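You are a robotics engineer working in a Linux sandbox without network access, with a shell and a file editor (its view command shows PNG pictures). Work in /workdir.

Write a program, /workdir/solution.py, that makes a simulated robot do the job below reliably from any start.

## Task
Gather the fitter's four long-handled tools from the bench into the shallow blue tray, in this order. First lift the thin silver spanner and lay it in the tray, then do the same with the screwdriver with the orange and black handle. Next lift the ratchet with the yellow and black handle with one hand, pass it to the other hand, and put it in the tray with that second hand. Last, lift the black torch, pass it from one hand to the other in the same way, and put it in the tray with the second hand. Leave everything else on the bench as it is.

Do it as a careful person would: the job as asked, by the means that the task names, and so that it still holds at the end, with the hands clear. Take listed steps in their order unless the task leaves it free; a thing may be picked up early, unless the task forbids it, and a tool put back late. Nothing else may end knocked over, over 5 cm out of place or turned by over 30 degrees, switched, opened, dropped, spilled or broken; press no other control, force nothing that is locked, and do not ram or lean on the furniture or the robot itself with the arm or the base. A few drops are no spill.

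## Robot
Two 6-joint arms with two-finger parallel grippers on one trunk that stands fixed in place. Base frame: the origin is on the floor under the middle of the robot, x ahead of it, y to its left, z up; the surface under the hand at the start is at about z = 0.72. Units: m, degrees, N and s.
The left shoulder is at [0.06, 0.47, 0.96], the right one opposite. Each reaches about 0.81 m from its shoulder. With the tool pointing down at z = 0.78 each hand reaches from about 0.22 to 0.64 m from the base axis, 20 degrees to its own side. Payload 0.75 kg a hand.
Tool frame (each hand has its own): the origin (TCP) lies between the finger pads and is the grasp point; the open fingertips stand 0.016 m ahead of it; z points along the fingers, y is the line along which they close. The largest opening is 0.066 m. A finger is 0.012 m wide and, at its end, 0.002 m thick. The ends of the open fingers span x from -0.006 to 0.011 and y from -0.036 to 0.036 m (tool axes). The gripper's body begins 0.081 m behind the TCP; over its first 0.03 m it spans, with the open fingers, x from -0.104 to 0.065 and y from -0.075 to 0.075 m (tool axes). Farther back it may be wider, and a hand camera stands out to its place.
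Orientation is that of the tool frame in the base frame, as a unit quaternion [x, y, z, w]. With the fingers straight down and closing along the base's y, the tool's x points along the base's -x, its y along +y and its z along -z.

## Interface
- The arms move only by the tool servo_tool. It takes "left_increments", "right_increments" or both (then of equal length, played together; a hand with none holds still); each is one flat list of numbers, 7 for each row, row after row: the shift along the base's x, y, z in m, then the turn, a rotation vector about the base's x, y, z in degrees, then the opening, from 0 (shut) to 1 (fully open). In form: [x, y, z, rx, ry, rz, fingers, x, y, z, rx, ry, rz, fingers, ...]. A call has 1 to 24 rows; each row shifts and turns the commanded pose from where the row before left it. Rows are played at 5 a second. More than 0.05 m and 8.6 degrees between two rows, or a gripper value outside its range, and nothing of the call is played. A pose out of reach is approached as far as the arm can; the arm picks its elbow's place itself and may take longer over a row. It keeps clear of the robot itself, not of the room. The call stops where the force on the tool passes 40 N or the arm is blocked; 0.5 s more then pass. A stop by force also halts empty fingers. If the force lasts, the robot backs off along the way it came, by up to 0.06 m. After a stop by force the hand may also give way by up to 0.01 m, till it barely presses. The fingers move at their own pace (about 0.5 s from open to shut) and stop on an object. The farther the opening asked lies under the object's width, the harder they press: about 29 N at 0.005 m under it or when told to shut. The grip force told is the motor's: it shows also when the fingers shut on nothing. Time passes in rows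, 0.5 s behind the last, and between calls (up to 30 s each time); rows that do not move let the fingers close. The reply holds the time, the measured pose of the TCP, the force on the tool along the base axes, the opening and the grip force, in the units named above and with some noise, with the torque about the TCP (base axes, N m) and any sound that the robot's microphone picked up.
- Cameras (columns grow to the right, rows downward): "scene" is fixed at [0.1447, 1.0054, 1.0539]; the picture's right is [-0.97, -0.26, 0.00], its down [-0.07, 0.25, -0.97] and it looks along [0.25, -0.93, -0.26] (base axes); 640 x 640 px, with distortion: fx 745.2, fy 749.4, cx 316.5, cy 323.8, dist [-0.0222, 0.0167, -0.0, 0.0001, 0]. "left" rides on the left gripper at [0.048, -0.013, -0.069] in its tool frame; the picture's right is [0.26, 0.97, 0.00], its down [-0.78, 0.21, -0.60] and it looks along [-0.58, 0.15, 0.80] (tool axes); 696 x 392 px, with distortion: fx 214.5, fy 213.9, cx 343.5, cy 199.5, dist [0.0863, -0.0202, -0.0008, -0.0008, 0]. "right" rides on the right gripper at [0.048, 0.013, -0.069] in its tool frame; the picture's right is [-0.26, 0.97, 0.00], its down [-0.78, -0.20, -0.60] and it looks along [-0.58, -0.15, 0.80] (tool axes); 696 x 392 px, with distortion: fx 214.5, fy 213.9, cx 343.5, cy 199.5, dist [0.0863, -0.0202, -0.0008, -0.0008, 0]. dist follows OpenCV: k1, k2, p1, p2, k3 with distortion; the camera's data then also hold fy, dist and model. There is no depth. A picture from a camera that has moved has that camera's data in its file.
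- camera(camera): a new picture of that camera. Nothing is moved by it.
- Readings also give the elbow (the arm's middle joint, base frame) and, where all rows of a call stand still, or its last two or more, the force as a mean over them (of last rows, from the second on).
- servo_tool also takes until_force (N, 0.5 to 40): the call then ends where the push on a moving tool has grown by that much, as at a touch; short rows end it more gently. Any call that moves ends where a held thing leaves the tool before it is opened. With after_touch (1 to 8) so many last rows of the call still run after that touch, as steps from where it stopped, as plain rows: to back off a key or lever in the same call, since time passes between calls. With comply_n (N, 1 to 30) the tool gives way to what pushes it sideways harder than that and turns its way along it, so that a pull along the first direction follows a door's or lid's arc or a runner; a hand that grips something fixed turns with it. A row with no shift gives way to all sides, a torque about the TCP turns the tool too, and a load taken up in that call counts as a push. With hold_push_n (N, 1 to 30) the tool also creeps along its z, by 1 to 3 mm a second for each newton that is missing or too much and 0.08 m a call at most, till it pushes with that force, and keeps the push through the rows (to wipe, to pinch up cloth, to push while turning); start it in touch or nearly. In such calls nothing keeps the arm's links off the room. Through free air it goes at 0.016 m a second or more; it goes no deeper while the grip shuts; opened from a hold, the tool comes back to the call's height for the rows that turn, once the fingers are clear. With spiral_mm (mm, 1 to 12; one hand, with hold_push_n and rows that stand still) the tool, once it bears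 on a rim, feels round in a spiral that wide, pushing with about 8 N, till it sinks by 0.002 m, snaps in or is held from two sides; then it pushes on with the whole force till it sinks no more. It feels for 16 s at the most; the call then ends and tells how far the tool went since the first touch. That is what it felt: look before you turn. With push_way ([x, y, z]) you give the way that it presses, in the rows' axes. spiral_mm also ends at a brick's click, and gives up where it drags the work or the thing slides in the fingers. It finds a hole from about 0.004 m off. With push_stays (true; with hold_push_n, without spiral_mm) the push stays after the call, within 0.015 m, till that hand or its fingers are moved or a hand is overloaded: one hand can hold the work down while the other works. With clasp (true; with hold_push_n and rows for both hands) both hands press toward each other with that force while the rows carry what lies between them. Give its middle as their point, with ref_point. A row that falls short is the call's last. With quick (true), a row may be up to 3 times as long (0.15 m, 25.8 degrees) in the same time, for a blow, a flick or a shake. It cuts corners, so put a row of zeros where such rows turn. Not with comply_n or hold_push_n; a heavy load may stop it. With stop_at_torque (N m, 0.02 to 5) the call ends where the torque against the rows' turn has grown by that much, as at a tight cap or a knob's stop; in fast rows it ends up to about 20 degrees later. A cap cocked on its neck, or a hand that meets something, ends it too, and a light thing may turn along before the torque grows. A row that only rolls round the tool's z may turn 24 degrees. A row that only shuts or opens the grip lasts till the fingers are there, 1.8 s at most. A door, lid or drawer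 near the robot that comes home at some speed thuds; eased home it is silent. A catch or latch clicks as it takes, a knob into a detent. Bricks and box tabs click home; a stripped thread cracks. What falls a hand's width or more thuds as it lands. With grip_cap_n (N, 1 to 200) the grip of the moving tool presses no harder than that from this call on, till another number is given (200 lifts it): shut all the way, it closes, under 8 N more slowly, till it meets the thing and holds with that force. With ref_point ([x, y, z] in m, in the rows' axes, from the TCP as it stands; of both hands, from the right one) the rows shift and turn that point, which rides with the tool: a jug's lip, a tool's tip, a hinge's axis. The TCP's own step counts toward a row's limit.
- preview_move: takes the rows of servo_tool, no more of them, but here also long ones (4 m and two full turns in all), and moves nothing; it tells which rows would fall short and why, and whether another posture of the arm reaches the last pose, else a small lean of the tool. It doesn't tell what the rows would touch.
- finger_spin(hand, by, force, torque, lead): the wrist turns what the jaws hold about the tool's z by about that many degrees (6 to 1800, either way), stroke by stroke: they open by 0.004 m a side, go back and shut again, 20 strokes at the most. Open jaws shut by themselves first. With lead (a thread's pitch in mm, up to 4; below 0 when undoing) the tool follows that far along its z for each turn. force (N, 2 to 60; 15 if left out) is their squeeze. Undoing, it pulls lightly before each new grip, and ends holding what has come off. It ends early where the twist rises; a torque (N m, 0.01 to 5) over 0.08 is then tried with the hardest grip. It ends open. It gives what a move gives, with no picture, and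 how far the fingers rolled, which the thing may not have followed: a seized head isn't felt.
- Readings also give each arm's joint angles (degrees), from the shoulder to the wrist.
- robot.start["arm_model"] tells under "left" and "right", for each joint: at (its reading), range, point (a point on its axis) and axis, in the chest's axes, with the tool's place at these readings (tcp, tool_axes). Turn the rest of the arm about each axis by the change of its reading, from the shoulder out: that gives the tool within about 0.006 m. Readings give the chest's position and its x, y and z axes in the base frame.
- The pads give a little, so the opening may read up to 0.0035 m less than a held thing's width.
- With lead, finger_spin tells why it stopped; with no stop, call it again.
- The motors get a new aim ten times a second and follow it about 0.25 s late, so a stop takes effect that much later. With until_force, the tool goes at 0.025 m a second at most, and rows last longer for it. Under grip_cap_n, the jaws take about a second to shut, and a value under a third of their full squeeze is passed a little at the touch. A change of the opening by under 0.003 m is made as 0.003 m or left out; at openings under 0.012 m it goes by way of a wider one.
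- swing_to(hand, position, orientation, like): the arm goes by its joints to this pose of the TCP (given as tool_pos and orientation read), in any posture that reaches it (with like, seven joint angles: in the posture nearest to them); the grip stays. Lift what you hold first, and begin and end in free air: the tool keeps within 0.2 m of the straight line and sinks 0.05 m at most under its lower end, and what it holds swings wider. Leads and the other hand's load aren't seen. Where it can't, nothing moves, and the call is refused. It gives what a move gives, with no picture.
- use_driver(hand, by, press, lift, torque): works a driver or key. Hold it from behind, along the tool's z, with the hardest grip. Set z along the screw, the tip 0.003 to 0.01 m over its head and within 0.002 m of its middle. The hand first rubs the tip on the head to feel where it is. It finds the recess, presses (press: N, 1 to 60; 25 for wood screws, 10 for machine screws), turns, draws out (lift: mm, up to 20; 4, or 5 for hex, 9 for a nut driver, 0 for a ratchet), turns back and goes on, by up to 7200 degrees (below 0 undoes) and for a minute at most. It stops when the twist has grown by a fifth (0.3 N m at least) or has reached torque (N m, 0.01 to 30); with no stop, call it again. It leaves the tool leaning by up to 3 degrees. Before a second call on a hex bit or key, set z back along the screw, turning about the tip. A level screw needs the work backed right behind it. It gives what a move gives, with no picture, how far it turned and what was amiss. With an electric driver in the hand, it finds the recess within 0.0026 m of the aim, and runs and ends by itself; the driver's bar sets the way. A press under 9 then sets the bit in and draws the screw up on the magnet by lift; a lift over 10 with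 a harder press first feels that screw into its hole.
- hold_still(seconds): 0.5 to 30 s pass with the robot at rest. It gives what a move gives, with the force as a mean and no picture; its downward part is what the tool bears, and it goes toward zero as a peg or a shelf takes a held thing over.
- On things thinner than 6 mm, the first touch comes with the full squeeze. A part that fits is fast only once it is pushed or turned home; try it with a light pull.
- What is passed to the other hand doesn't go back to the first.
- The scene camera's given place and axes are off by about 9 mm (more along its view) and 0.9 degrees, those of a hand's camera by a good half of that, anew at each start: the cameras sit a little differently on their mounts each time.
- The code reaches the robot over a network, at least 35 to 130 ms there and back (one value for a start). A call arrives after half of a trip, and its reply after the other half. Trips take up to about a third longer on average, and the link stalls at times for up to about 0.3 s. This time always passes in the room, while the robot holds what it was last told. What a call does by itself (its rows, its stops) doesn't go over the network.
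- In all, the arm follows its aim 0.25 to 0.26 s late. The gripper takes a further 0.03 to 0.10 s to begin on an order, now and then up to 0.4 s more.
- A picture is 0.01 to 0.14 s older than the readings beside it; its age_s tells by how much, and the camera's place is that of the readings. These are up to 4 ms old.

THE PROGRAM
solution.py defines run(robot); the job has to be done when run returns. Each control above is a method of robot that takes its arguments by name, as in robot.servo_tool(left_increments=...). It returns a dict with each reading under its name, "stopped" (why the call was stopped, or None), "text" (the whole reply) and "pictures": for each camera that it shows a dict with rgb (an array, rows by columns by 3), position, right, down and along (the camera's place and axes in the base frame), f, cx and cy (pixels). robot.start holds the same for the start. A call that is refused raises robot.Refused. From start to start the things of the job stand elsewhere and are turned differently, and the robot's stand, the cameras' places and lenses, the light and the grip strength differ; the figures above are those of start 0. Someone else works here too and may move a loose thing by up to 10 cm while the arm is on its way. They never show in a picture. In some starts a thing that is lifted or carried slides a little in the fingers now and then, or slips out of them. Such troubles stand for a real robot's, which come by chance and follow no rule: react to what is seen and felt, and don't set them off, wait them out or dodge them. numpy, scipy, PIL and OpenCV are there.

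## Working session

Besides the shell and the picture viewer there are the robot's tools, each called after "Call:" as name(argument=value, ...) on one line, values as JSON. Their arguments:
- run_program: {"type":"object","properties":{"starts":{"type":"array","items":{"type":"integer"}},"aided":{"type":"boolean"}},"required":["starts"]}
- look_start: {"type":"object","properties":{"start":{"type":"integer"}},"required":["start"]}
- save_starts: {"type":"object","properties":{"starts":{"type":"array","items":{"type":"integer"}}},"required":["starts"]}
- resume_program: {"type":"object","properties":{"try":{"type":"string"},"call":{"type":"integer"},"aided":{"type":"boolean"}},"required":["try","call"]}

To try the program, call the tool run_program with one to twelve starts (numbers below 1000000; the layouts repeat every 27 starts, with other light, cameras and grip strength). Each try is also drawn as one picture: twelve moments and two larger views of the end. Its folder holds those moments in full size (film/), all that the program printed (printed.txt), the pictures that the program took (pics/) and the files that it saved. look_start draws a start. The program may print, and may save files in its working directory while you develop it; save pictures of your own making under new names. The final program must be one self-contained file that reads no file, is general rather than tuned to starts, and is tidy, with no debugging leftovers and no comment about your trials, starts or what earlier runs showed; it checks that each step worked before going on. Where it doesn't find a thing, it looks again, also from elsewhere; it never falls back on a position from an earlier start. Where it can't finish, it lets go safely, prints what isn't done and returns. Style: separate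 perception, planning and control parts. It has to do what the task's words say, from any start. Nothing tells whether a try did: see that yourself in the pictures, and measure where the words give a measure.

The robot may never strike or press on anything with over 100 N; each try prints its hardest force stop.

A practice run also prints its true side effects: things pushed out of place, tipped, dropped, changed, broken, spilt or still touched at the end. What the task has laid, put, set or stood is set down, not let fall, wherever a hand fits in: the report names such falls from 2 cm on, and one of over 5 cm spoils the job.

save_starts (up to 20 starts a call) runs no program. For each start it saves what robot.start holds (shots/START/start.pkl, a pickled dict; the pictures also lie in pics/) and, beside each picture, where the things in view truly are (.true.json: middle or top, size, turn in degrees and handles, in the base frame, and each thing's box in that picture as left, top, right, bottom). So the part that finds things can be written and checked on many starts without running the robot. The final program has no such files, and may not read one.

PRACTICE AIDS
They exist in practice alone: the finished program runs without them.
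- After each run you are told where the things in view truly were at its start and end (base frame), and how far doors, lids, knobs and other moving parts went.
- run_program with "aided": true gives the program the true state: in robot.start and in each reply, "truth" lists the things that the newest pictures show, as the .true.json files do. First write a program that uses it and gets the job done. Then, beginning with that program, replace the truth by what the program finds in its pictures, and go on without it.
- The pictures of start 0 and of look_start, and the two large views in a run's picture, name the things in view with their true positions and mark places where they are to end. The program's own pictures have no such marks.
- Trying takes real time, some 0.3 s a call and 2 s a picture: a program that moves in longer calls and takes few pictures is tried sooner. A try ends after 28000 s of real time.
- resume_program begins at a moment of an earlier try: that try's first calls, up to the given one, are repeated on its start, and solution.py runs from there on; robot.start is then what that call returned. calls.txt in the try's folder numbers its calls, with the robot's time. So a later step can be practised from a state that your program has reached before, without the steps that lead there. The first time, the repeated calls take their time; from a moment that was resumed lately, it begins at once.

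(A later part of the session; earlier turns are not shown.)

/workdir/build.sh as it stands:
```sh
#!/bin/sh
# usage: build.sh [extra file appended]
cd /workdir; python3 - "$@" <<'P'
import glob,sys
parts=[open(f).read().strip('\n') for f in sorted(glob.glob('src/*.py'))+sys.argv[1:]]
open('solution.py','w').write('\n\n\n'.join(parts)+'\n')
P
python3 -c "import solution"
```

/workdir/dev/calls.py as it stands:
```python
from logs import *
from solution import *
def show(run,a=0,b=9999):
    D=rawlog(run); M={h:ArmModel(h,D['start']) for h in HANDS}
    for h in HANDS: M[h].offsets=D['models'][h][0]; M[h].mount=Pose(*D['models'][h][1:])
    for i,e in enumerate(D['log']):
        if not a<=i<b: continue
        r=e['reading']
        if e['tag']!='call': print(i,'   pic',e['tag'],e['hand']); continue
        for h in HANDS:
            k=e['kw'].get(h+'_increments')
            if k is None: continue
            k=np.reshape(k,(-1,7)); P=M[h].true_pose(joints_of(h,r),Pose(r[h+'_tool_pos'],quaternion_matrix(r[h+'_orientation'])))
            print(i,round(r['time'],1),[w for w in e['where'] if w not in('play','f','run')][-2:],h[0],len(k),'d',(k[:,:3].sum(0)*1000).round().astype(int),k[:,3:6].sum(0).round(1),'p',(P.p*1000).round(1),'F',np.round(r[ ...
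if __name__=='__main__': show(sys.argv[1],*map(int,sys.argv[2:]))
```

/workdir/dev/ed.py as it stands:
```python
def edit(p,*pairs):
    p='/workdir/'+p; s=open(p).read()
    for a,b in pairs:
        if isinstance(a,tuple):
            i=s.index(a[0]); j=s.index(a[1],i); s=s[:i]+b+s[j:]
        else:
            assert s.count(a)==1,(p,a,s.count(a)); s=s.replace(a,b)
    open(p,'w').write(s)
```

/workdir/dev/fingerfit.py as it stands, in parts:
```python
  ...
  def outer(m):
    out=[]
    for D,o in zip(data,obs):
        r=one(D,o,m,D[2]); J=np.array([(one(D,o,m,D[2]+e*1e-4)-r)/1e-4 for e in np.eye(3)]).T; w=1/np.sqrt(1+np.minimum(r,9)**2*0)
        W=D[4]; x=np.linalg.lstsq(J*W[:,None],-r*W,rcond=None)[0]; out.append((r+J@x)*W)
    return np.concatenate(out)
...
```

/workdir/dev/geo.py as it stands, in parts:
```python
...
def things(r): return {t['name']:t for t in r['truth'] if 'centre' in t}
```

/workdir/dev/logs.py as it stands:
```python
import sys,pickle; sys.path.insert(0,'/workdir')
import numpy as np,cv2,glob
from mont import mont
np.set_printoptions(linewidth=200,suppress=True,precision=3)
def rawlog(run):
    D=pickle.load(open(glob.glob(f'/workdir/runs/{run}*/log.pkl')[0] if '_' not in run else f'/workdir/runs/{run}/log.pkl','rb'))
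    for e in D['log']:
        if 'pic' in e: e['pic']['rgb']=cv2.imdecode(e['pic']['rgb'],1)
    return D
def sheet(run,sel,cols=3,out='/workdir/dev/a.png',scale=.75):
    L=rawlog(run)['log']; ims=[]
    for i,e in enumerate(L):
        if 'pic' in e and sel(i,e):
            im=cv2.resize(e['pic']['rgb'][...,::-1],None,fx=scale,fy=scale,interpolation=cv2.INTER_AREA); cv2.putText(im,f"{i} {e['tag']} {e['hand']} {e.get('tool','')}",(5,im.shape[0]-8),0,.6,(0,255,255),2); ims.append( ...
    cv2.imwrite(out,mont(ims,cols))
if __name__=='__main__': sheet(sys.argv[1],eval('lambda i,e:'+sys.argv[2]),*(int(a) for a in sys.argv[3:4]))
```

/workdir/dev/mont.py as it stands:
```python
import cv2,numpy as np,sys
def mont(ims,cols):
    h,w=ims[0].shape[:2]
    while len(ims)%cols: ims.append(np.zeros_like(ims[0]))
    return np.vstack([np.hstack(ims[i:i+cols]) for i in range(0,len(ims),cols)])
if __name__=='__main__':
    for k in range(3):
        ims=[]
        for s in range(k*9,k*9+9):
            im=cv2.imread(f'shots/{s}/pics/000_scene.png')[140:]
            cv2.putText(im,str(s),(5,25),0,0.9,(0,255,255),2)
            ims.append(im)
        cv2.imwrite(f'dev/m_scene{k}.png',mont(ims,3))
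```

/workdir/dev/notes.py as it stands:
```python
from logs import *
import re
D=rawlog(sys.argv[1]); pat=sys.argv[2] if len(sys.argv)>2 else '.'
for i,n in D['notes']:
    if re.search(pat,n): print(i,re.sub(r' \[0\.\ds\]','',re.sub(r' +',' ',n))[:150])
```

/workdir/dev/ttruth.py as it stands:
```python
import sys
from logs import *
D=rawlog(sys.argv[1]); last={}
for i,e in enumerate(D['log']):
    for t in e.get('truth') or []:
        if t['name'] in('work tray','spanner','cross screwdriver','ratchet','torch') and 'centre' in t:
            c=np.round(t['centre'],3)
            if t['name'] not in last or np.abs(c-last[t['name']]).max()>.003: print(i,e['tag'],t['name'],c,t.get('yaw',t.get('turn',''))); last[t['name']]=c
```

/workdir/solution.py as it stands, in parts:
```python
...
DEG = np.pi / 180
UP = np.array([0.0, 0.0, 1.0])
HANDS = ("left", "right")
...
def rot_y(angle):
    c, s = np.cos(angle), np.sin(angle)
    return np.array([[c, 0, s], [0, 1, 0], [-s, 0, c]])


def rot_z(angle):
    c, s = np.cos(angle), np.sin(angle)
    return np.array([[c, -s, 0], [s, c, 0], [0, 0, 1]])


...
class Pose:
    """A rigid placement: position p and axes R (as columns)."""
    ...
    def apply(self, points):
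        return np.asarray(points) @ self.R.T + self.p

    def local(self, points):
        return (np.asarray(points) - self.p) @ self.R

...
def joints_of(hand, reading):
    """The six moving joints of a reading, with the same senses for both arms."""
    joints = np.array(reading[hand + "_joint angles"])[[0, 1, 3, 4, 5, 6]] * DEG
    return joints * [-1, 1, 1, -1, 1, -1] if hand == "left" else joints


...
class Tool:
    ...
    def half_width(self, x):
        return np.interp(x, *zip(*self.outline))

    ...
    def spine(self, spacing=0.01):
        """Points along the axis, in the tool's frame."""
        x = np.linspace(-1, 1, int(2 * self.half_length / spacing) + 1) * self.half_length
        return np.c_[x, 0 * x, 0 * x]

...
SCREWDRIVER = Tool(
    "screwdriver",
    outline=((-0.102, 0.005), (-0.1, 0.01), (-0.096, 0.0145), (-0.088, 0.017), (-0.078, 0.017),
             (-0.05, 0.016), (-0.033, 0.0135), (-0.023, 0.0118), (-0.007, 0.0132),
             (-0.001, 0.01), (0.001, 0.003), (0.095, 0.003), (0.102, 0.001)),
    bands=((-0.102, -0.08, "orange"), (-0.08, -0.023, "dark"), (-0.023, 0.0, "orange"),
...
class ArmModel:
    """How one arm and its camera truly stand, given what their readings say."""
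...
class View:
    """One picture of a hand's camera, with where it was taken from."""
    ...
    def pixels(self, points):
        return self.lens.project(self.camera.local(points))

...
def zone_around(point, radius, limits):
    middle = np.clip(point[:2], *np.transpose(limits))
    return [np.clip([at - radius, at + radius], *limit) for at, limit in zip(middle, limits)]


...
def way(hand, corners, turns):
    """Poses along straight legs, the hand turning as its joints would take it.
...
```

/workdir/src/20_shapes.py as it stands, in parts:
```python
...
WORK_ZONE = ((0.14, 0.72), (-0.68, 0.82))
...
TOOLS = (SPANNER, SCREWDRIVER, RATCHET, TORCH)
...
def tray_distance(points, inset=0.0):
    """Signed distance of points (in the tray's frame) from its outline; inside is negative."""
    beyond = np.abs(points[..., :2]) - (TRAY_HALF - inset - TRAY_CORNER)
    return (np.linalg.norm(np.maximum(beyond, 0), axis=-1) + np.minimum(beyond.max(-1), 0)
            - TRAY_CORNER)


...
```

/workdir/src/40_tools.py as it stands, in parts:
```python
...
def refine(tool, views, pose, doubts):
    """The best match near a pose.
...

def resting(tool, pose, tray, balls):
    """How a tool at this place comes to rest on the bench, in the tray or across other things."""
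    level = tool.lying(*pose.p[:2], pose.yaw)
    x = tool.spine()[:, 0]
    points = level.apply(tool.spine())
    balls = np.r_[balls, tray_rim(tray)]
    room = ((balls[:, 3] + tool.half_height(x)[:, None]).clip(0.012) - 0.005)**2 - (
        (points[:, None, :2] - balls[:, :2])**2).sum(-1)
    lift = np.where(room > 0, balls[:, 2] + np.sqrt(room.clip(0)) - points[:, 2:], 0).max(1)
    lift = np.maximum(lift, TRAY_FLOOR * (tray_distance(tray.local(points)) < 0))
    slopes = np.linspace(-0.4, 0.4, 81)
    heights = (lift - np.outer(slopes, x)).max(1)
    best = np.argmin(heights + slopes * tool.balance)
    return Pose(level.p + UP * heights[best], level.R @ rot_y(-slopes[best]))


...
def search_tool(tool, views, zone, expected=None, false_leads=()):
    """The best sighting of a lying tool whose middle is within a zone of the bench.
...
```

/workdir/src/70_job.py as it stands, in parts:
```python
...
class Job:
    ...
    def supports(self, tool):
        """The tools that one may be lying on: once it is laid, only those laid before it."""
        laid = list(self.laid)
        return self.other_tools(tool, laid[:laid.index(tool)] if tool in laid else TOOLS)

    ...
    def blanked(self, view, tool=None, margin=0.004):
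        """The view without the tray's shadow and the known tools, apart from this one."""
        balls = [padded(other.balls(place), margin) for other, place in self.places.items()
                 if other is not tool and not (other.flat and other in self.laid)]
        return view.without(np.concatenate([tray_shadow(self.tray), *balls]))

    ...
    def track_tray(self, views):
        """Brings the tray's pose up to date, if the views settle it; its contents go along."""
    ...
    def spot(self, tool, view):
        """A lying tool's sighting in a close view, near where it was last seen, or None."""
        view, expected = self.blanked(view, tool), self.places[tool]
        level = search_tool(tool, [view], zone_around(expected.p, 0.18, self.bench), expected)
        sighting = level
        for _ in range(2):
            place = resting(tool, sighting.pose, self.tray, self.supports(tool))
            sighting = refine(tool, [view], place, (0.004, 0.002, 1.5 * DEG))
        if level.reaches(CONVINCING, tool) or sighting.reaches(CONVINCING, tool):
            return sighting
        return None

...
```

```bash
cd /workdir/dev && python3 notes.py ../runs/037_start21 | sed -n '/injected/,$p' | cut -c1-150; for s in 1 0 15 25; do echo == $s; python3 ttruth.py ../runs/037_start$s | tail -n +6| grep -v "tray\|spanner\|screwdriver" | tr '\n' ';' ; echo; done; python3 calls.py ../runs/037_start15 0 300 | grep -i "stop" | cut -c1-260;  python3 calls.py ../runs/037_start10 0 300 | grep -i "stop" | cut -c1-260; python3 calls.py ../runs/037_start21 0 300 | grep -i "stop" | cut -c1-260
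```

```text
101 >>>> The screwdriver: injected drop.
102 set_opening left 0.014 -> 0.0141
106 plan_laying screwdriver right cost 4.5 at [-6. -3. 14.] tilt 2
106 plan_grasp screwdriver right>right cost 3.2 open 0.057 tilt 2
106 plan_grasp screwdriver left>right cost 0.8 open 0.059 tilt 10
109 fit_tray ('[0. 0. 0.] 0.1', 1)
109 search_tool screwdriver 1 0.51/0.42 at [ 0.274 -0.093 0.732] -76
111 fit_tray ('[-0. 1. 0.] 0.2', 1)
111 search_tool screwdriver 1 0.39/0.93 at [ 0.276 -0.092 0.751] -79
113 fit_tray ('[1. 1. 0.] -0.2', 1)
113 search_tool screwdriver 1 0.44/0.69 at [ 0.287 -0.088 0.732] -83
113 plan_laying screwdriver right cost 3.0 at [-6. -3. 14.] tilt 14
113 plan_grasp screwdriver right>right cost 1.6 open 0.056 tilt 4
115 still_there screwdriver False 0.27/0.49 at [ 0.278 -0.092 0.751] -77
115 >>>> The screwdriver: it has been moved.
118 plan_laying screwdriver right cost 2.8 at [-6. -3. 14.] tilt 14
118 plan_grasp screwdriver right>right cost 1.4 open 0.056 tilt 4
118 plan_grasp screwdriver left>right cost 2.3 open 0.059 tilt 11
120 fit_tray ('[-1. -1. 0.] 0.2', 1)
120 search_tool screwdriver 1 0.39/0.93 at [ 0.276 -0.092 0.751] -79
122 fit_tray ('[1. 1. 0.] -0.2', 1)
122 search_tool screwdriver 1 0.45/0.69 at [ 0.286 -0.078 0.732] -84
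124 fit_tray ('[-1. -1. 0.] 0.2', 1)
124 search_tool screwdriver 1 0.40/0.96 at [ 0.276 -0.092 0.751] -79
124 >>>> The screwdriver: it isn't where it was expected.
145 fit_tray ('[-2. 0. 0.] -0.3', 12)
145 search_tool screwdriver 12 0.22/0.37 at [ 0.413 -0.196 0.732] 12 [3.0s]
145 search_tool ratchet 12 0.63/0.69 at [0.324 0.089 0.732] -5 [3.0s]
145 search_tool torch 12 0.56/1.00 at [0.347 0.414 0.739] -18 [2.1s]
157 fit_tray ('[ 0. -0. 0.] 0.1', 20) [1.0s]
157 search_tool screwdriver 20 0.24/0.48 at [ 0.375 -0.212 0.732] 16 [2.5s]
157 search_tool ratchet 20 0.61/0.84 at [0.325 0.089 0.732] -6 [2.4s]
157 search_tool torch 20 0.57/0.99 at [0.347 0.415 0.739] -18 [1.6s]
157 >>>> Stopped: the screwdriver wasn't found.
161 >>>> Not seen in the tray: screwdriver, ratchet, torch.
== 1
126 inspect ratchet [ 0.37  -0.154  0.746] 168.0;142 inspect ratchet [ 0.379 -0.166  0.746] 168.0;147 confirm ratchet [ 0.381 -0.163  0.746] 167.0;153 examine_offer ratchet [ 0.352 -0.012  0.88 ] 1.0;165 confirm_grip ratchet [ 0.41  -0.101  0.899] 160.0;179 inspect ratchet [ 0.414 -0.098  0.736] 159.0;196 examine_offer torch [ 0.345 -0.007  0.882] -177.0;208 confirm_grip torch [ 0.408 -0.193  0.859] 159.0;220 inspect torch [ 0.411 -0.191  0.739] 158.0;
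== 0
129 examine_offer ratchet [0.323 0.002 0.884] 179.0;140 confirm_grip ratchet [ 0.322 -0.093  0.898] -129.0;153 inspect ratchet [ 0.325 -0.083  0.736] -130.0;172 inspect torch [ 0.285 -0.031  0.75 ] 107.0;187 examine_offer torch [0.348 0.    0.884] -179.0;198 confirm_grip torch [ 0.386 -0.163  0.867] -129.0;210 inspect torch [ 0.389 -0.16   0.746] -128.0;
== 15
147 inspect ratchet [ 0.288 -0.176  0.742] 80.0;161 examine_offer ratchet [0.362 0.05  0.883] -175.0;173 confirm_grip ratchet [ 0.285 -0.208  0.911] -155.0;188 inspect ratchet [ 0.288 -0.211  0.741] -154.0;203 examine_offer torch [ 0.331 -0.008  0.88 ] -6.0;214 confirm_grip torch [ 0.278 -0.164  0.856] 25.0;228 inspect torch [ 0.283 -0.162  0.739] 29.0;
== 25
115 inspect ratchet [0.349 0.047 0.758] 26.0;131 examine_offer ratchet [ 0.359 -0.068  0.887] 1.0;144 confirm_grip ratchet [0.381 0.1   0.898] -67.0;158 inspect ratchet [0.381 0.1   0.736] -65.0;173 examine_offer torch [0.35  0.007 0.88 ] -176.0;187 confirm_grip torch [0.299 0.043 0.854] 118.0;202 inspect ratchet [0.379 0.097 0.736] -65.0;202 inspect torch [0.299 0.042 0.739] 115.0;
140 281.2 ['withdraw', 'follow'] l 7 d [-32   5  76] [-1.9 -0.2 -0.3] p [ 272.8 -121.7  858.7] F [-7 36 -2] o 0.0141 q [ -79   60   35   28   75 -168] stopped in row 3 (left hand): the force on the tool passed its limit at 40 N (the readings are from after the
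141 283.6 ['follow', 'follow'] l 7 d [-29   1  51] [-0.9  0.1 -0.4] p [ 248.3 -118.9  885.6] F [-4 30 -5] o 0.0141 q [ -82   58   34   27   80 -168] stopped in row 7 (left hand): the force on the tool passed its limit at 40 N (the readings are from after the s
145 288.5 ['travel', 'follow'] l 7 d [  5 -35 -27] [-17.8  21.3  -7.3] p [ 246.2 -118.2  890.2] F [-5 34 -2] o 0.0659 q [ -81   56   36   26   79 -166] stopped in row 3 (left hand): the force on the tool passed its limit at 40 N (the readings are from after th
54 120.2 ['shut_on', 'set_opening'] r 3 d [0 0 0] [0. 0. 0.] p [ 349.1 -429.7  734.8] F [-2 -1  6] o 0.0222 q [  8  24 132   4  25  74] stopped in row 1 (right hand): the force on the tool passed its limit at 40 N (the readings are from after the stop); the co
103 211.8 ['rise', 'follow'] l 3 d [-2  4 21] [-1.4 -0.8 -0.1] p [355.3 -15.3 908.7] F [-16  29  -5] o 0.0141 q [-60  54  34   4  94  47] stopped in row 3 (left hand): the force on the tool passed its limit at 40 N (the readings are from after the stop); the c
```

```bash
cd /workdir && ./build.sh && cd dev && cat > /tmp/v.py <<'E'
import sys; sys.path.insert(0,'/workdir/dev')
from logs import *
from solution import *
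D=rawlog('../runs/037_start21'); M={h:ArmModel(h,D['start']) for h in HANDS}
for h in HANDS: M[h].offsets=D['models'][h][0]; M[h].mount=Pose(*D['models'][h][1:])
ims=[]
for i in (108,110,112,114):
    e=D['log'][i]; h=e['hand']; r=e['reading']; v=View(e['pic'],M[h],joints_of(h,r),r[h+'_opening'])
    im=v.rgb[...,::-1].copy(); t=SCREWDRIVER
    print([x for x in e['truth'] if 'screw' in x['name']])
    pose=Pose(*D['log'][114]['places']['screwdriver']); print(pose.p,pose.R[:,0])
    x=t.spine(.005)
    for sd in(-1,1):
        for p in v.pixels(pose.apply(x+np.outer(t.half_width(x[:,0]),[0,sd,0]))):
            if np.isfinite(p).all(): cv2.circle(im,tuple(int(a) for a in p),1,(0,255,0),-1)
    ims.append(im)
cv2.imwrite('a.png',mont(ims,2))
E
python3 /tmp/v.py
```

```text
[{'name': 'cross screwdriver', 'centre': [0.273, -0.095, 0.754], 'size': [0.204, 0.034, 0.031], 'yaw': -76.0, 'tilt': 10, 'foot_top_z': [0.72, 0.788], 'handles': [[0.259, -0.041, 0.764]]}]
[ 0.276 -0.091  0.751] [ 0.234 -0.962  0.14 ]
[{'name': 'cross screwdriver', 'centre': [0.273, -0.095, 0.754], 'size': [0.204, 0.034, 0.031], 'yaw': -76.0, 'tilt': 10, 'foot_top_z': [0.72, 0.788], 'handles': [[0.259, -0.041, 0.764]]}]
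[ 0.276 -0.091  0.751] [ 0.234 -0.962  0.14 ]
[{'name': 'cross screwdriver', 'centre': [0.273, -0.095, 0.754], 'size': [0.204, 0.034, 0.031], 'yaw': -76.0, 'tilt': 10, 'foot_top_z': [0.72, 0.788], 'handles': [[0.259, -0.041, 0.764]]}]
[ 0.276 -0.091  0.751] [ 0.234 -0.962  0.14 ]
[{'name': 'cross screwdriver', 'centre': [0.273, -0.095, 0.754], 'size': [0.204, 0.034, 0.031], 'yaw': -76.0, 'tilt': 10, 'foot_top_z': [0.72, 0.788], 'handles': [[0.259, -0.041, 0.764]]}]
[ 0.276 -0.091  0.751] [ 0.234 -0.962  0.14 ]
```

View /workdir/dev/a.png

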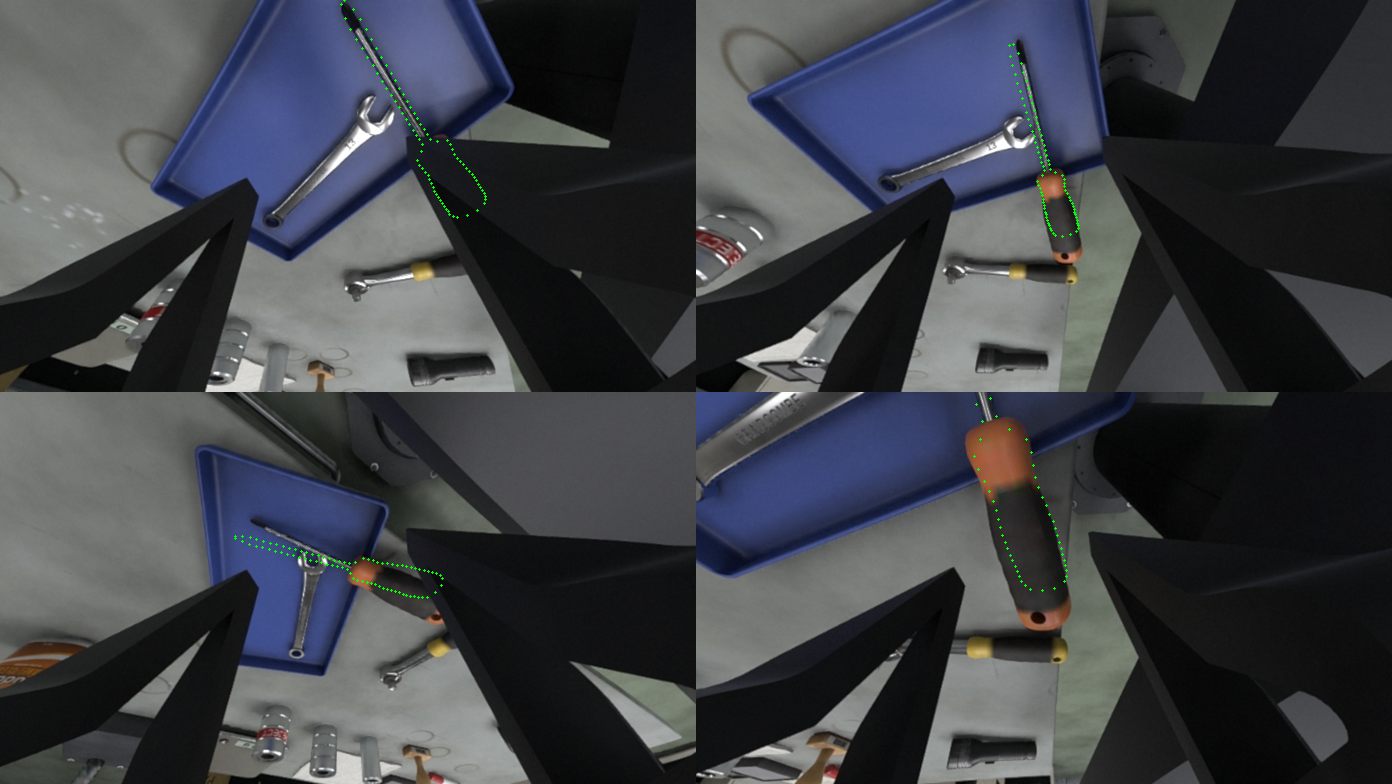

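```bash
cd /workdir/dev && sed -n 1,125p ../src/20_shapes.py; python3 - <<'E'
import sys; sys.path.insert(0,'/workdir')
from solution import *
tray=Pose([.356,-.125,.72],rot_z(-161*DEG))
c=np.array([.273,-.095,.754]); d=np.array([np.cos(-76*DEG),np.sin(-76*DEG),-.176])
for x in np.arange(-.05,.02,.005): p=c+x*d; print('%.3f'%x,'%.4f'%tray_distance(tray.local(p)),'%.4f'%(p[2]-SCREWDRIVER.half_width(x)))
E
```

```text
# ======================================================================================
# Known shapes
# ======================================================================================

# A zone is a range of x and a range of y.  A ball is a row of x, y, z and radius.
NO_BALLS = np.zeros((0, 4))
BENCH = 0.72
WORK_ZONE = ((0.14, 0.72), (-0.68, 0.82))
MID_ZONE = ((0.28, 0.66), (-0.5, 0.66))
TRAY_HALF = np.array([0.13, 0.075])
TRAY_RIM, TRAY_FLOOR, TRAY_WALL, TRAY_CORNER = 0.022, 0.002, 0.003, 0.008
LOW_POST, TALL_POST = 0.08, 0.22    # heights of the small things and the bottles on the bench

# The gripper's body, camera and wrist in the hand's frame, as boxes and as balls.
FULL_OPENING = 0.066
FINGERTIP = 0.016
HAND_BOXES = np.array([[[-0.028, -0.075, -0.125], [0.028, 0.075, -0.081]],
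                       [[-0.104, -0.03, -0.135], [0.0, 0.03, -0.081]],
                       [[0.0, -0.03, -0.11], [0.065, 0.03, -0.062]],
                       [[-0.045, -0.045, -0.26], [0.045, 0.045, -0.11]]])
HAND_CORNERS = np.concatenate([lattice(*box.T).reshape(-1, 3) for box in HAND_BOXES])
HAND_BODY = np.array([[0, -0.05, -0.105, 0.035], [0, 0.05, -0.105, 0.035], [0, 0, -0.11, 0.045],
                      [0.04, 0, -0.087, 0.034], [-0.075, 0, -0.108, 0.037], [0, 0, -0.16, 0.05],
                      [0, 0, -0.21, 0.05]])

# The robot's own stand and shoulders.
STAND_FRONT, STAND_HEIGHTS = 0.18, (0.765, 0.83)
TRUNK = np.concatenate(
    [lattice([x], np.arange(-0.6, 0.61, 0.03), [z], [radius]).reshape(-1, 4)
     for x, z, radius in ((0.145, 0.74, 0.05), (0.145, 0.79, 0.05), (0.165, 0.83, 0.03),
                          (0.08, 0.8, 0.05))]
    + [lattice([0.06], [-0.47, 0.47], [0.86, 0.94, 1.02], [0.095]).reshape(-1, 4)])


@dataclass(frozen=True)
class Tool:
    """A long thing.  Its frame: x along it towards the working end, z up when it lies."""
    name: str
    outline: tuple      # (x, half width) along it
    bands: tuple        # (from x, to x, look)
    full_agreement: float   # how well a clear picture of it matches the outline and the bands
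    height: float       # of its axis above what it lies on, at x = 0
    slope: float        # of its axis when it lies
    balance: float      # x at which one hand alone holds it best
    grip_range: tuple   # between these x it can be held
    pass_grips: tuple   # x of the giving and of the taking hand; empty if it can't be passed
    must_pass: bool = False
    flat: bool = False

    def half_width(self, x):
        return np.interp(x, *zip(*self.outline))

    def half_height(self, x):
        width = self.half_width(x)
        if self.flat:
            return np.minimum(width, self.height)
        return np.minimum(width, self.height + self.slope * np.asarray(x))

    def can_be_held_at(self, x):
        return self.grip_range[0] <= x <= self.grip_range[1]

    @property
    def half_length(self):
        return self.outline[-1][0]

    def lying(self, x, y, yaw, support=BENCH):
        return Pose([x, y, support + self.height], rot_z(yaw) @ rot_y(-self.slope))

    def spine(self, spacing=0.01):
        """Points along the axis, in the tool's frame."""
        x = np.linspace(-1, 1, int(2 * self.half_length / spacing) + 1) * self.half_length
        return np.c_[x, 0 * x, 0 * x]

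    def ends(self, pose):
        return pose.apply(np.outer([-1, 1], [self.half_length, 0, 0]))

    def balls(self, pose):
        """Its bulk at a pose."""
        spine = self.spine()
        return np.c_[pose.apply(spine), self.half_height(spine[:, 0])]


SPANNER = Tool(
    "spanner",
    outline=((-0.087, 0.003), (-0.083, 0.009), (-0.076, 0.011), (-0.069, 0.009),
             (-0.062, 0.0066), (0.0, 0.006), (0.045, 0.0066), (0.06, 0.008), (0.066, 0.012),
             (0.074, 0.0146), (0.082, 0.013), (0.087, 0.008)),
    bands=((-0.087, -0.03, "steel"), (-0.03, 0.03, "steel"), (0.03, 0.087, "steel")),
    full_agreement=0.5, height=0.004, slope=0.0, balance=0.003, grip_range=(-0.04, 0.04),
    pass_grips=(), flat=True)
SCREWDRIVER = Tool(
    "screwdriver",
    outline=((-0.102, 0.005), (-0.1, 0.01), (-0.096, 0.0145), (-0.088, 0.017), (-0.078, 0.017),
             (-0.05, 0.016), (-0.033, 0.0135), (-0.023, 0.0118), (-0.007, 0.0132),
             (-0.001, 0.01), (0.001, 0.003), (0.095, 0.003), (0.102, 0.001)),
    bands=((-0.102, -0.08, "orange"), (-0.08, -0.023, "dark"), (-0.023, 0.0, "orange"),
           (0.001, 0.102, "steel")),
    full_agreement=0.62, height=0.012, slope=-0.04, balance=-0.045, grip_range=(-0.085, -0.006),
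    pass_grips=(-0.064, -0.028))
RATCHET = Tool(
    "ratchet",
    outline=((-0.0995, 0.004), (-0.097, 0.009), (-0.093, 0.0128), (-0.084, 0.015),
             (-0.05, 0.014), (-0.035, 0.0127), (-0.021, 0.0108), (0.0, 0.0113), (0.005, 0.009),
             (0.0065, 0.0052), (0.05, 0.0056), (0.066, 0.0075), (0.072, 0.013), (0.083, 0.0165),
             (0.094, 0.0125), (0.0995, 0.004)),
    bands=((-0.0995, -0.079, "yellow"), (-0.079, -0.021, "dark"), (-0.021, 0.005, "yellow"),
           (0.0065, 0.0995, "steel")),
    full_agreement=0.61, height=0.012, slope=0.0, balance=0.043, grip_range=(0.015, 0.062),
    pass_grips=(0.02, 0.05), must_pass=True)
TORCH = Tool(
    "torch",
    outline=((-0.0835, 0.013), (-0.08, 0.0142), (0.02, 0.0142), (0.043, 0.022),
             (0.0835, 0.022)),
    bands=((-0.0835, -0.03, "dark"), (-0.03, 0.025, "dark"), (0.025, 0.0835, "dark")),
    full_agreement=0.55, height=0.0193, slope=0.06, balance=-0.005, grip_range=(-0.045, 0.02),
    pass_grips=(0.012, -0.021), must_pass=True)
TOOLS = (SPANNER, SCREWDRIVER, RATCHET, TORCH)


def finger_planes(opening, side, margin):
    """Normals and offsets of the half-spaces that enclose one finger, in the hand's frame."""
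    inner = opening / 2
    planes = np.array([
        (0, -side, 0, -inner), (0, side, 0, inner + 0.03), (0, 0, 1, FINGERTIP),
        (0, 0, -1, 0.09), (1, 0, 0, 0.033), (-1, 0, 0, 0.029),
-0.050 0.0302 0.7468
-0.045 0.0252 0.7467
-0.040 0.0202 0.7465
-0.035 0.0153 0.7464
-0.030 0.0103 0.7463
-0.025 0.0053 0.7463
-0.020 0.0003 0.7455
-0.015 -0.0047 0.7441
-0.010 -0.0097 0.7428
-0.005 -0.0146 0.7427
-0.000 -0.0196 0.7475
0.005 -0.0246 0.7501
0.010 -0.0296 0.7492
0.015 -0.0346 0.7484
0.020 -0.0395 0.7475
```

```bash
cd /workdir/dev && python3 - <<'E'
from ed import edit
edit('src/40_tools.py',
('''def resting(tool, pose, tray, balls):
    """How a tool at this place comes to rest on the bench, in the tray or across other things."""
''','''def resting(tool, pose, balance, tray, balls):
    """How a tool at this place comes to rest on the bench, in the tray or across other things."""
'''),
('''    best = np.argmin(heights + slopes * tool.balance)
    return Pose(level.p + UP * heights[best], level.R @ rot_y(-slopes[best]))
''','''    best = np.argmin(heights + slopes * balance)
    return Pose(level.p + UP * heights[best], level.R @ rot_y(-slopes[best]))


def fit_resting(tool, view, level, tray, balls):
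    """A level sighting corrected for what the tool lies on; on a ridge it may tip either way."""
    def tipped(balance):
        sighting = level
        for _ in range(2):
            place = resting(tool, sighting.pose, balance, tray, balls)
            sighting = refine(tool, [view], place, (0.004, 0.002, 1.5 * DEG))
        return sighting

    return max((tipped(tool.balance + shift) for shift in (-0.018, 0.018)),
               key=lambda sighting: sighting.score)
'''))
edit('src/70_job.py',
('''        sighting = level
        for _ in range(2):
            place = resting(tool, sighting.pose, self.tray, self.supports(tool))
            sighting = refine(tool, [view], place, (0.004, 0.002, 1.5 * DEG))
''','''        sighting = fit_resting(tool, view, level, self.tray, self.supports(tool))
'''))
edit('src/20_shapes.py',('balance=-0.045','balance=-0.028'))
E
cd .. && ./build.sh && cd dev && cat > tspot.py <<'E'
from logs import *
from solution import *
import solution
NAME={'spanner':'spanner','screwdriver':'cross screwdriver','ratchet':'ratchet','torch':'torch'}
BY={t.name:t for t in TOOLS}
class J(Job):
    def __init__(s): s.bench=WORK_ZONE
for run in sys.argv[1:]:
    D=rawlog(run); M={h:ArmModel(h,D['start']) for h in HANDS}
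    for h in HANDS: M[h].offsets=D['models'][h][0]; M[h].mount=Pose(*D['models'][h][1:])
    for i,e in enumerate(D['log']):
        if e['tag']!='inspect': continue
        t=BY[e['tool']]; tr=next((x for x in e['truth'] if x['name']==NAME[t.name]),None)
        if not tr or t.name not in e['places']: continue
        tray=Pose(*e['tray'])
        if tray_distance(tray.local(np.array(tr['centre'])))>.06: continue
        h=e['hand']; r=e['reading']; v=View(e['pic'],M[h],joints_of(h,r),r[h+'_opening'])
        j=J(); j.tray=tray; j.places={BY[n]:Pose(*p) for n,p in e['places'].items()}; j.laid={BY[n]:True for n in e['laid']}
        j.track_tray([v]); vb=j.blanked(v,t); ex=j.places[t]
        lv=search_tool(t,[vb],zone_around(ex.p,.18,j.bench),ex); out=[]
        for sh in(-.018,0,.018):
            s=lv
            for _ in range(2): s=refine(t,[vb],resting(t,s.pose,t.balance+sh,j.tray,j.supports(t)),(.004,.002,1.5*DEG))
            out.append('%.2f/%.2f z%3.0f p%3.0f'%(s.agreement,s.seen,(s.pose.p[2]-tr['centre'][2])*1000,np.arcsin(s.pose.R[2,0])/DEG))
        d=np.array(tr['centre'])-tr['handles'][0] if tr.get('handles') else np.array([1,0,0.])
        print(run[-7:],i,t.name[:3],'L' if t in j.laid else ' ','lv %.2f'%lv.agreement,' | '.join(out),'true p%3.0f'%(np.arctan2(d[2],np.hypot(*d[:2]))/DEG),tr.get('tilt'),'*' if len({o[9:] for o in out})>1 else '')
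E
time python3 tspot.py ../runs/037_* ../runs/035_start9 ../runs/036_start17
```

```text
_start0 69 spa L lv 0.57 0.56/1.00 z -2 p  0 | 0.56/1.00 z -2 p  0 | 0.56/1.00 z -2 p  0 true p  0 1 
_start0 115 scr L lv 0.60 0.62/0.88 z  2 p -2 | 0.62/0.88 z  2 p -2 | 0.62/0.88 z  2 p -2 true p -7 173 
_start0 153 rat L lv 0.61 0.62/0.91 z -2 p  0 | 0.62/0.91 z -2 p  0 | 0.62/0.91 z -2 p  0 true p -1 177 
_start0 172 tor   lv 0.54 0.56/0.38 z -2 p -2 | 0.56/0.38 z -2 p -2 | 0.57/0.38 z -2 p -3 true p-17 162 *
_start0 174 tor   lv 0.53 0.54/0.71 z -2 p -2 | 0.54/0.71 z -2 p -2 | 0.54/0.71 z -2 p -2 true p-17 162 
_start0 176 tor   lv 0.53 0.53/0.71 z -1 p -2 | 0.53/0.71 z -2 p -3 | 0.53/0.71 z -2 p -3 true p-17 162 *
_start0 210 tor L lv 0.62 0.62/0.91 z -5 p  3 | 0.62/0.91 z -5 p  3 | 0.62/0.91 z -5 p  3 true p 12 0 
_start0 212 scr L lv 0.60 0.60/0.84 z  2 p -2 | 0.60/0.84 z  2 p -2 | 0.60/0.84 z  2 p -2 true p -7 173 
_start0 214 rat L lv 0.62 0.63/0.91 z -2 p  0 | 0.63/0.91 z -2 p  0 | 0.63/0.91 z -2 p  0 true p -1 177 
_start1 69 spa L lv 0.56 0.55/1.00 z -2 p  0 | 0.55/1.00 z -2 p  0 | 0.55/1.00 z -2 p  0 true p  0 1 
_start1 107 scr L lv 0.72 0.72/1.00 z  2 p -2 | 0.72/1.00 z  2 p -2 | 0.72/1.00 z  2 p -2 true p -7 173 
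_start1 126 rat   lv 0.50 0.52/0.75 z-10 p -1 | 0.52/0.75 z-10 p -1 | 0.52/0.75 z-10 p -1 true p  3 24 
_start1 128 rat   lv 0.61 0.61/0.70 z-10 p -1 | 0.61/0.70 z-10 p -1 | 0.61/0.70 z-10 p -1 true p  3 24 
_start1 130 rat   lv 0.61 0.61/0.68 z-10 p -1 | 0.61/0.68 z-10 p -1 | 0.61/0.68 z-10 p -1 true p  3 24 
_start1 142 rat   lv 0.66 0.66/0.80 z-10 p -1 | 0.66/0.80 z-10 p -1 | 0.66/0.80 z-10 p -1 true p  3 23 
_start1 179 rat L lv 0.60 0.61/0.88 z -2 p  0 | 0.61/0.88 z -2 p  0 | 0.61/0.88 z -2 p  0 true p -1 177 
_start1 220 tor L lv 0.62 0.62/0.84 z  2 p  3 | 0.62/0.84 z  2 p  3 | 0.62/0.84 z  2 p  3 true p -5 174 
_start1 222 scr L lv 0.66 0.65/1.00 z -1 p -2 | 0.65/1.00 z -1 p -2 | 0.65/1.00 z -1 p -2 true p -6 115 
_start1 224 rat L lv 0.61 0.61/0.90 z -2 p  0 | 0.61/0.90 z -2 p  0 | 0.61/0.90 z -2 p  0 true p -1 177 
start10 83 spa L lv 0.56 0.57/0.99 z -2 p  0 | 0.57/0.99 z -2 p  0 | 0.57/0.99 z -2 p  0 true p  0 1 
start10 121 scr L lv 0.57 0.57/0.88 z  2 p -2 | 0.57/0.88 z  2 p -2 | 0.57/0.88 z  2 p -2 true p -7 173 
start10 164 rat L lv 0.58 0.59/0.72 z -2 p  0 | 0.59/0.72 z -2 p  0 | 0.59/0.72 z -2 p  0 true p -1 177 
start10 183 tor   lv 0.42 0.43/0.47 z733 p  7 | 0.43/0.47 z733 p  7 | 0.43/0.47 z733 p  7 true p -5 143 
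start10 185 tor   lv 0.17 0.17/0.33 z723 p  3 | 0.17/0.33 z723 p  3 | 0.17/0.33 z723 p  3 true p -5 143 
start10 187 tor   lv 0.30 0.36/0.49 z728 p  5 | 0.36/0.49 z728 p  5 | 0.37/0.49 z728 p  4 true p -5 143 *
start15 84 spa L lv 0.52 0.52/1.00 z -2 p  0 | 0.52/1.00 z -2 p  0 | 0.52/1.00 z -2 p  0 true p  0 1 
start15 125 scr L lv 0.68 0.68/0.82 z  2 p -2 | 0.68/0.82 z  2 p -2 | 0.68/0.82 z  2 p -2 true p -7 173 
start15 147 rat   lv 0.49 0.67/0.75 z  2 p  2 | 0.67/0.75 z  2 p  2 | 0.58/0.66 z 18 p-16 true p -6 170 *
start15 149 rat   lv 0.70 0.70/0.82 z  1 p  1 | 0.70/0.82 z  1 p  1 | 0.60/0.74 z 15 p-14 true p -6 170 *
start15 188 rat L lv 0.68 0.68/0.85 z -7 p  0 | 0.68/0.85 z -7 p  0 | 0.68/0.85 z -7 p  0 true p  5 15 
start15 228 tor L lv 0.59 0.59/0.82 z  2 p  3 | 0.59/0.82 z  2 p  3 | 0.59/0.82 z  2 p  3 true p -5 174 
start15 230 scr L lv 0.58 0.60/0.66 z -2 p -2 | 0.60/0.66 z -2 p -2 | 0.60/0.66 z -2 p -2 true p -6 100 
start15 232 rat L lv 0.62 0.62/0.86 z -7 p  0 | 0.62/0.86 z -7 p  0 | 0.62/0.86 z -7 p  0 true p  5 15 
start21 87 spa L lv 0.54 0.54/1.00 z -2 p  0 | 0.54/1.00 z -2 p  0 | 0.54/1.00 z -2 p  0 true p  0 1 
start21 108 scr   lv 0.52 0.51/0.40 z-15 p -6 | 0.51/0.40 z-16 p -6 | 0.51/0.40 z-16 p -6 true p-10 10 *
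start21 110 scr   lv 0.39 0.40/0.95 z -4 p  8 | 0.40/0.95 z -4 p  8 | 0.54/0.93 z -9 p -7 true p-10 10 *
start21 112 scr   lv 0.39 0.39/0.69 z -3 p  9 | 0.40/0.68 z -3 p  8 | 0.48/0.66 z -8 p -9 true p-10 10 *
start21 119 scr   lv 0.39 0.40/0.95 z -4 p  8 | 0.40/0.95 z -4 p  8 | 0.52/0.91 z -8 p -8 true p-10 10 *
start21 121 scr   lv 0.44 0.21/0.72 z -1 p  9 | 0.38/0.67 z -4 p  8 | 0.46/0.66 z -8 p -9 true p-10 10 *
start21 123 scr   lv 0.40 0.40/0.96 z -4 p  7 | 0.40/0.96 z -4 p  7 | 0.53/0.92 z -9 p -8 true p-10 10 *
start25 69 spa L lv 0.60 0.59/1.00 z -2 p  0 | 0.59/1.00 z -2 p  0 | 0.59/1.00 z -2 p  0 true p  0 1 
start25 95 scr L lv 0.67 0.67/1.00 z -5 p -2 | 0.67/1.00 z -5 p -2 | 0.67/1.00 z -5 p -2 true p  0 0 
start25 115 rat   lv 0.55 0.57/0.53 z-16 p -3 | 0.57/0.53 z-16 p -3 | 0.57/0.53 z-16 p -3 true p  5 0 
start25 117 rat   lv 0.79 0.78/0.49 z-10 p  0 | 0.78/0.49 z-10 p  0 | 0.78/0.49 z-10 p  0 true p  5 0 
start25 119 rat   lv 0.67 0.63/0.80 z -9 p  0 | 0.63/0.80 z -9 p  0 | 0.65/0.79 z -9 p  0 true p  5 0 
start25 158 rat L lv 0.65 0.66/0.89 z -2 p  0 | 0.66/0.89 z -2 p  0 | 0.66/0.89 z -2 p  0 true p -1 177 
start25 202 tor L lv 0.72 0.72/0.90 z  2 p  3 | 0.72/0.90 z  2 p  3 | 0.72/0.90 z  2 p  3 true p -5 174 
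start25 204 scr L lv 0.70 0.70/1.00 z -5 p -2 | 0.70/1.00 z -5 p -2 | 0.70/1.00 z -5 p -2 true p  0 0 
start25 206 rat L lv 0.65 0.65/0.90 z -2 p  0 | 0.65/0.90 z -2 p  0 | 0.65/0.90 z -2 p  0 true p -1 177 
_start9 69 spa L lv 0.56 0.56/1.00 z -2 p  0 | 0.56/1.00 z -2 p  0 | 0.56/1.00 z -2 p  0 true p  0 1 
_start9 114 scr L lv 0.69 0.69/1.00 z -5 p -2 | 0.69/1.00 z -5 p -2 | 0.69/1.00 z -5 p -2 true p  0 0 
_start9 130 rat   lv 0.49 0.43/0.70 z -7 p  6 | 0.43/0.70 z -7 p  6 | 0.43/0.70 z -7 p  6 true p-11 125 
_start9 132 rat   lv 0.51 0.37/0.82 z 14 p 18 | 0.37/0.82 z 14 p 18 | 0.37/0.82 z 14 p 18 true p-11 125 
_start9 134 rat   lv 0.59 0.36/0.80 z 55 p 23 | 0.36/0.80 z 55 p 23 | 0.36/0.80 z 55 p 23 true p-11 125 
_start9 141 rat   lv 0.59 0.17/0.93 z 59 p 23 | 0.17/0.93 z 59 p 23 | 0.17/0.89 z102 p-23 true p-11 125 *
_start9 143 rat   lv 0.63 0.19/0.81 z 99 p 23 | 0.19/0.81 z 99 p 23 | 0.19/0.81 z 99 p 23 true p-11 125 
_start9 149 rat   lv 0.61 0.17/0.85 z111 p 23 | 0.17/0.85 z111 p 23 | 0.02/0.87 z146 p-23 true p-11 125 *
_start9 186 rat   lv 0.51 0.27/0.22 z120 p 23 | 0.27/0.22 z120 p 23 | 0.27/0.22 z120 p 23 true p-11 125 
_start9 188 rat   lv 0.61 0.06/0.82 z147 p 23 | 0.06/0.82 z147 p 23 | 0.05/0.88 z187 p-23 true p-11 125 *
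_start9 190 rat   lv 0.59 0.06/0.82 z161 p 23 | 0.06/0.82 z161 p 23 | 0.06/0.87 z202 p-23 true p-11 125 *
_start9 196 rat   lv 0.61 0.05/0.84 z178 p 23 | 0.05/0.84 z178 p 23 | 0.04/0.86 z216 p-22 true p-11 125 *
_start9 221 rat   lv 0.59 0.04/0.78 z188 p 23 | 0.04/0.78 z188 p 23 | 0.12/0.43 z238 p-23 true p-11 125 *
_start9 223 rat   lv 0.62 0.04/0.85 z216 p 23 | 0.04/0.85 z216 p 23 | 0.07/0.89 z254 p-23 true p-11 125 *
_start9 225 rat   lv 0.68 0.13/0.86 z216 p 23 | 0.13/0.86 z216 p 23 | 0.10/0.88 z248 p -9 true p-11 125 *
_start9 250 rat   lv 0.48 0.00/0.00 z257 p 23 | 0.00/0.00 z257 p 23 | 0.00/0.00 z257 p 23 true p-11 125 
_start9 252 rat   lv 0.73 0.12/0.86 z275 p 23 | 0.12/0.86 z275 p 23 | 0.09/0.86 z294 p  5 true p-11 125 *
_start9 254 rat   lv 0.79 0.84/0.18 z-18 p  0 | 0.84/0.18 z-18 p  0 | 0.84/0.18 z-18 p  0 true p-11 125 
start17 70 spa L lv 0.59 0.58/1.00 z -2 p  0 | 0.58/1.00 z -2 p  0 | 0.58/1.00 z -2 p  0 true p  0 1 
start17 104 scr L lv 0.56 0.56/0.88 z -5 p -2 | 0.56/0.88 z -5 p -2 | 0.56/0.88 z -5 p -2 true p  0 0 
start17 145 rat L lv 0.61 0.61/0.90 z -3 p  0 | 0.61/0.90 z -3 p  0 | 0.61/0.90 z -3 p  0 true p -2 126 
start17 162 tor   lv 0.60 0.60/0.83 z  3 p  3 | 0.60/0.83 z  3 p  3 | 0.60/0.83 z  3 p  3 true p -5 174 
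start17 164 tor   lv 0.61 0.61/0.91 z  3 p  3 | 0.61/0.91 z  3 p  3 | 0.61/0.91 z  3 p  3 true p -5 174 
start17 191 tor   lv 0.74 0.71/0.97 z -5 p  3 | 0.71/0.97 z -5 p  3 | 0.71/0.97 z -5 p  3 true p 12 0 
start17 193 tor   lv 0.67 0.67/0.79 z -5 p  3 | 0.67/0.79 z -5 p  3 | 0.67/0.79 z -5 p  3 true p 12 0 
start17 195 tor   lv 0.66 0.67/0.82 z -5 p  3 | 0.67/0.82 z -5 p  3 | 0.67/0.82 z -5 p  3 true p 12 0 
start17 221 tor L lv 0.67 0.67/0.82 z -5 p  3 | 0.67/0.82 z -5 p  3 | 0.67/0.82 z -5 p  3 true p 12 36 
start17 223 scr L lv 0.57 0.57/0.90 z -5 p -2 | 0.57/0.90 z -5 p -2 | 0.57/0.90 z -5 p -2 true p  0 22 
start17 225 rat L lv 0.58 0.57/0.76 z -3 p  0 | 0.57/0.76 z -3 p  0 | 0.57/0.76 z -3 p  0 true p -2 126 
real	1m29.273s
user	1m27.603s
sys	0m0.368s
```

```bash
cd /workdir && ls /tmp/ticket*; ./build.sh dev/spy.py dev/inject3.py
```

```text
/tmp/ticket0
/tmp/ticket1
/tmp/ticket2
/tmp/ticket3
/tmp/ticket4
/tmp/ticket5
```

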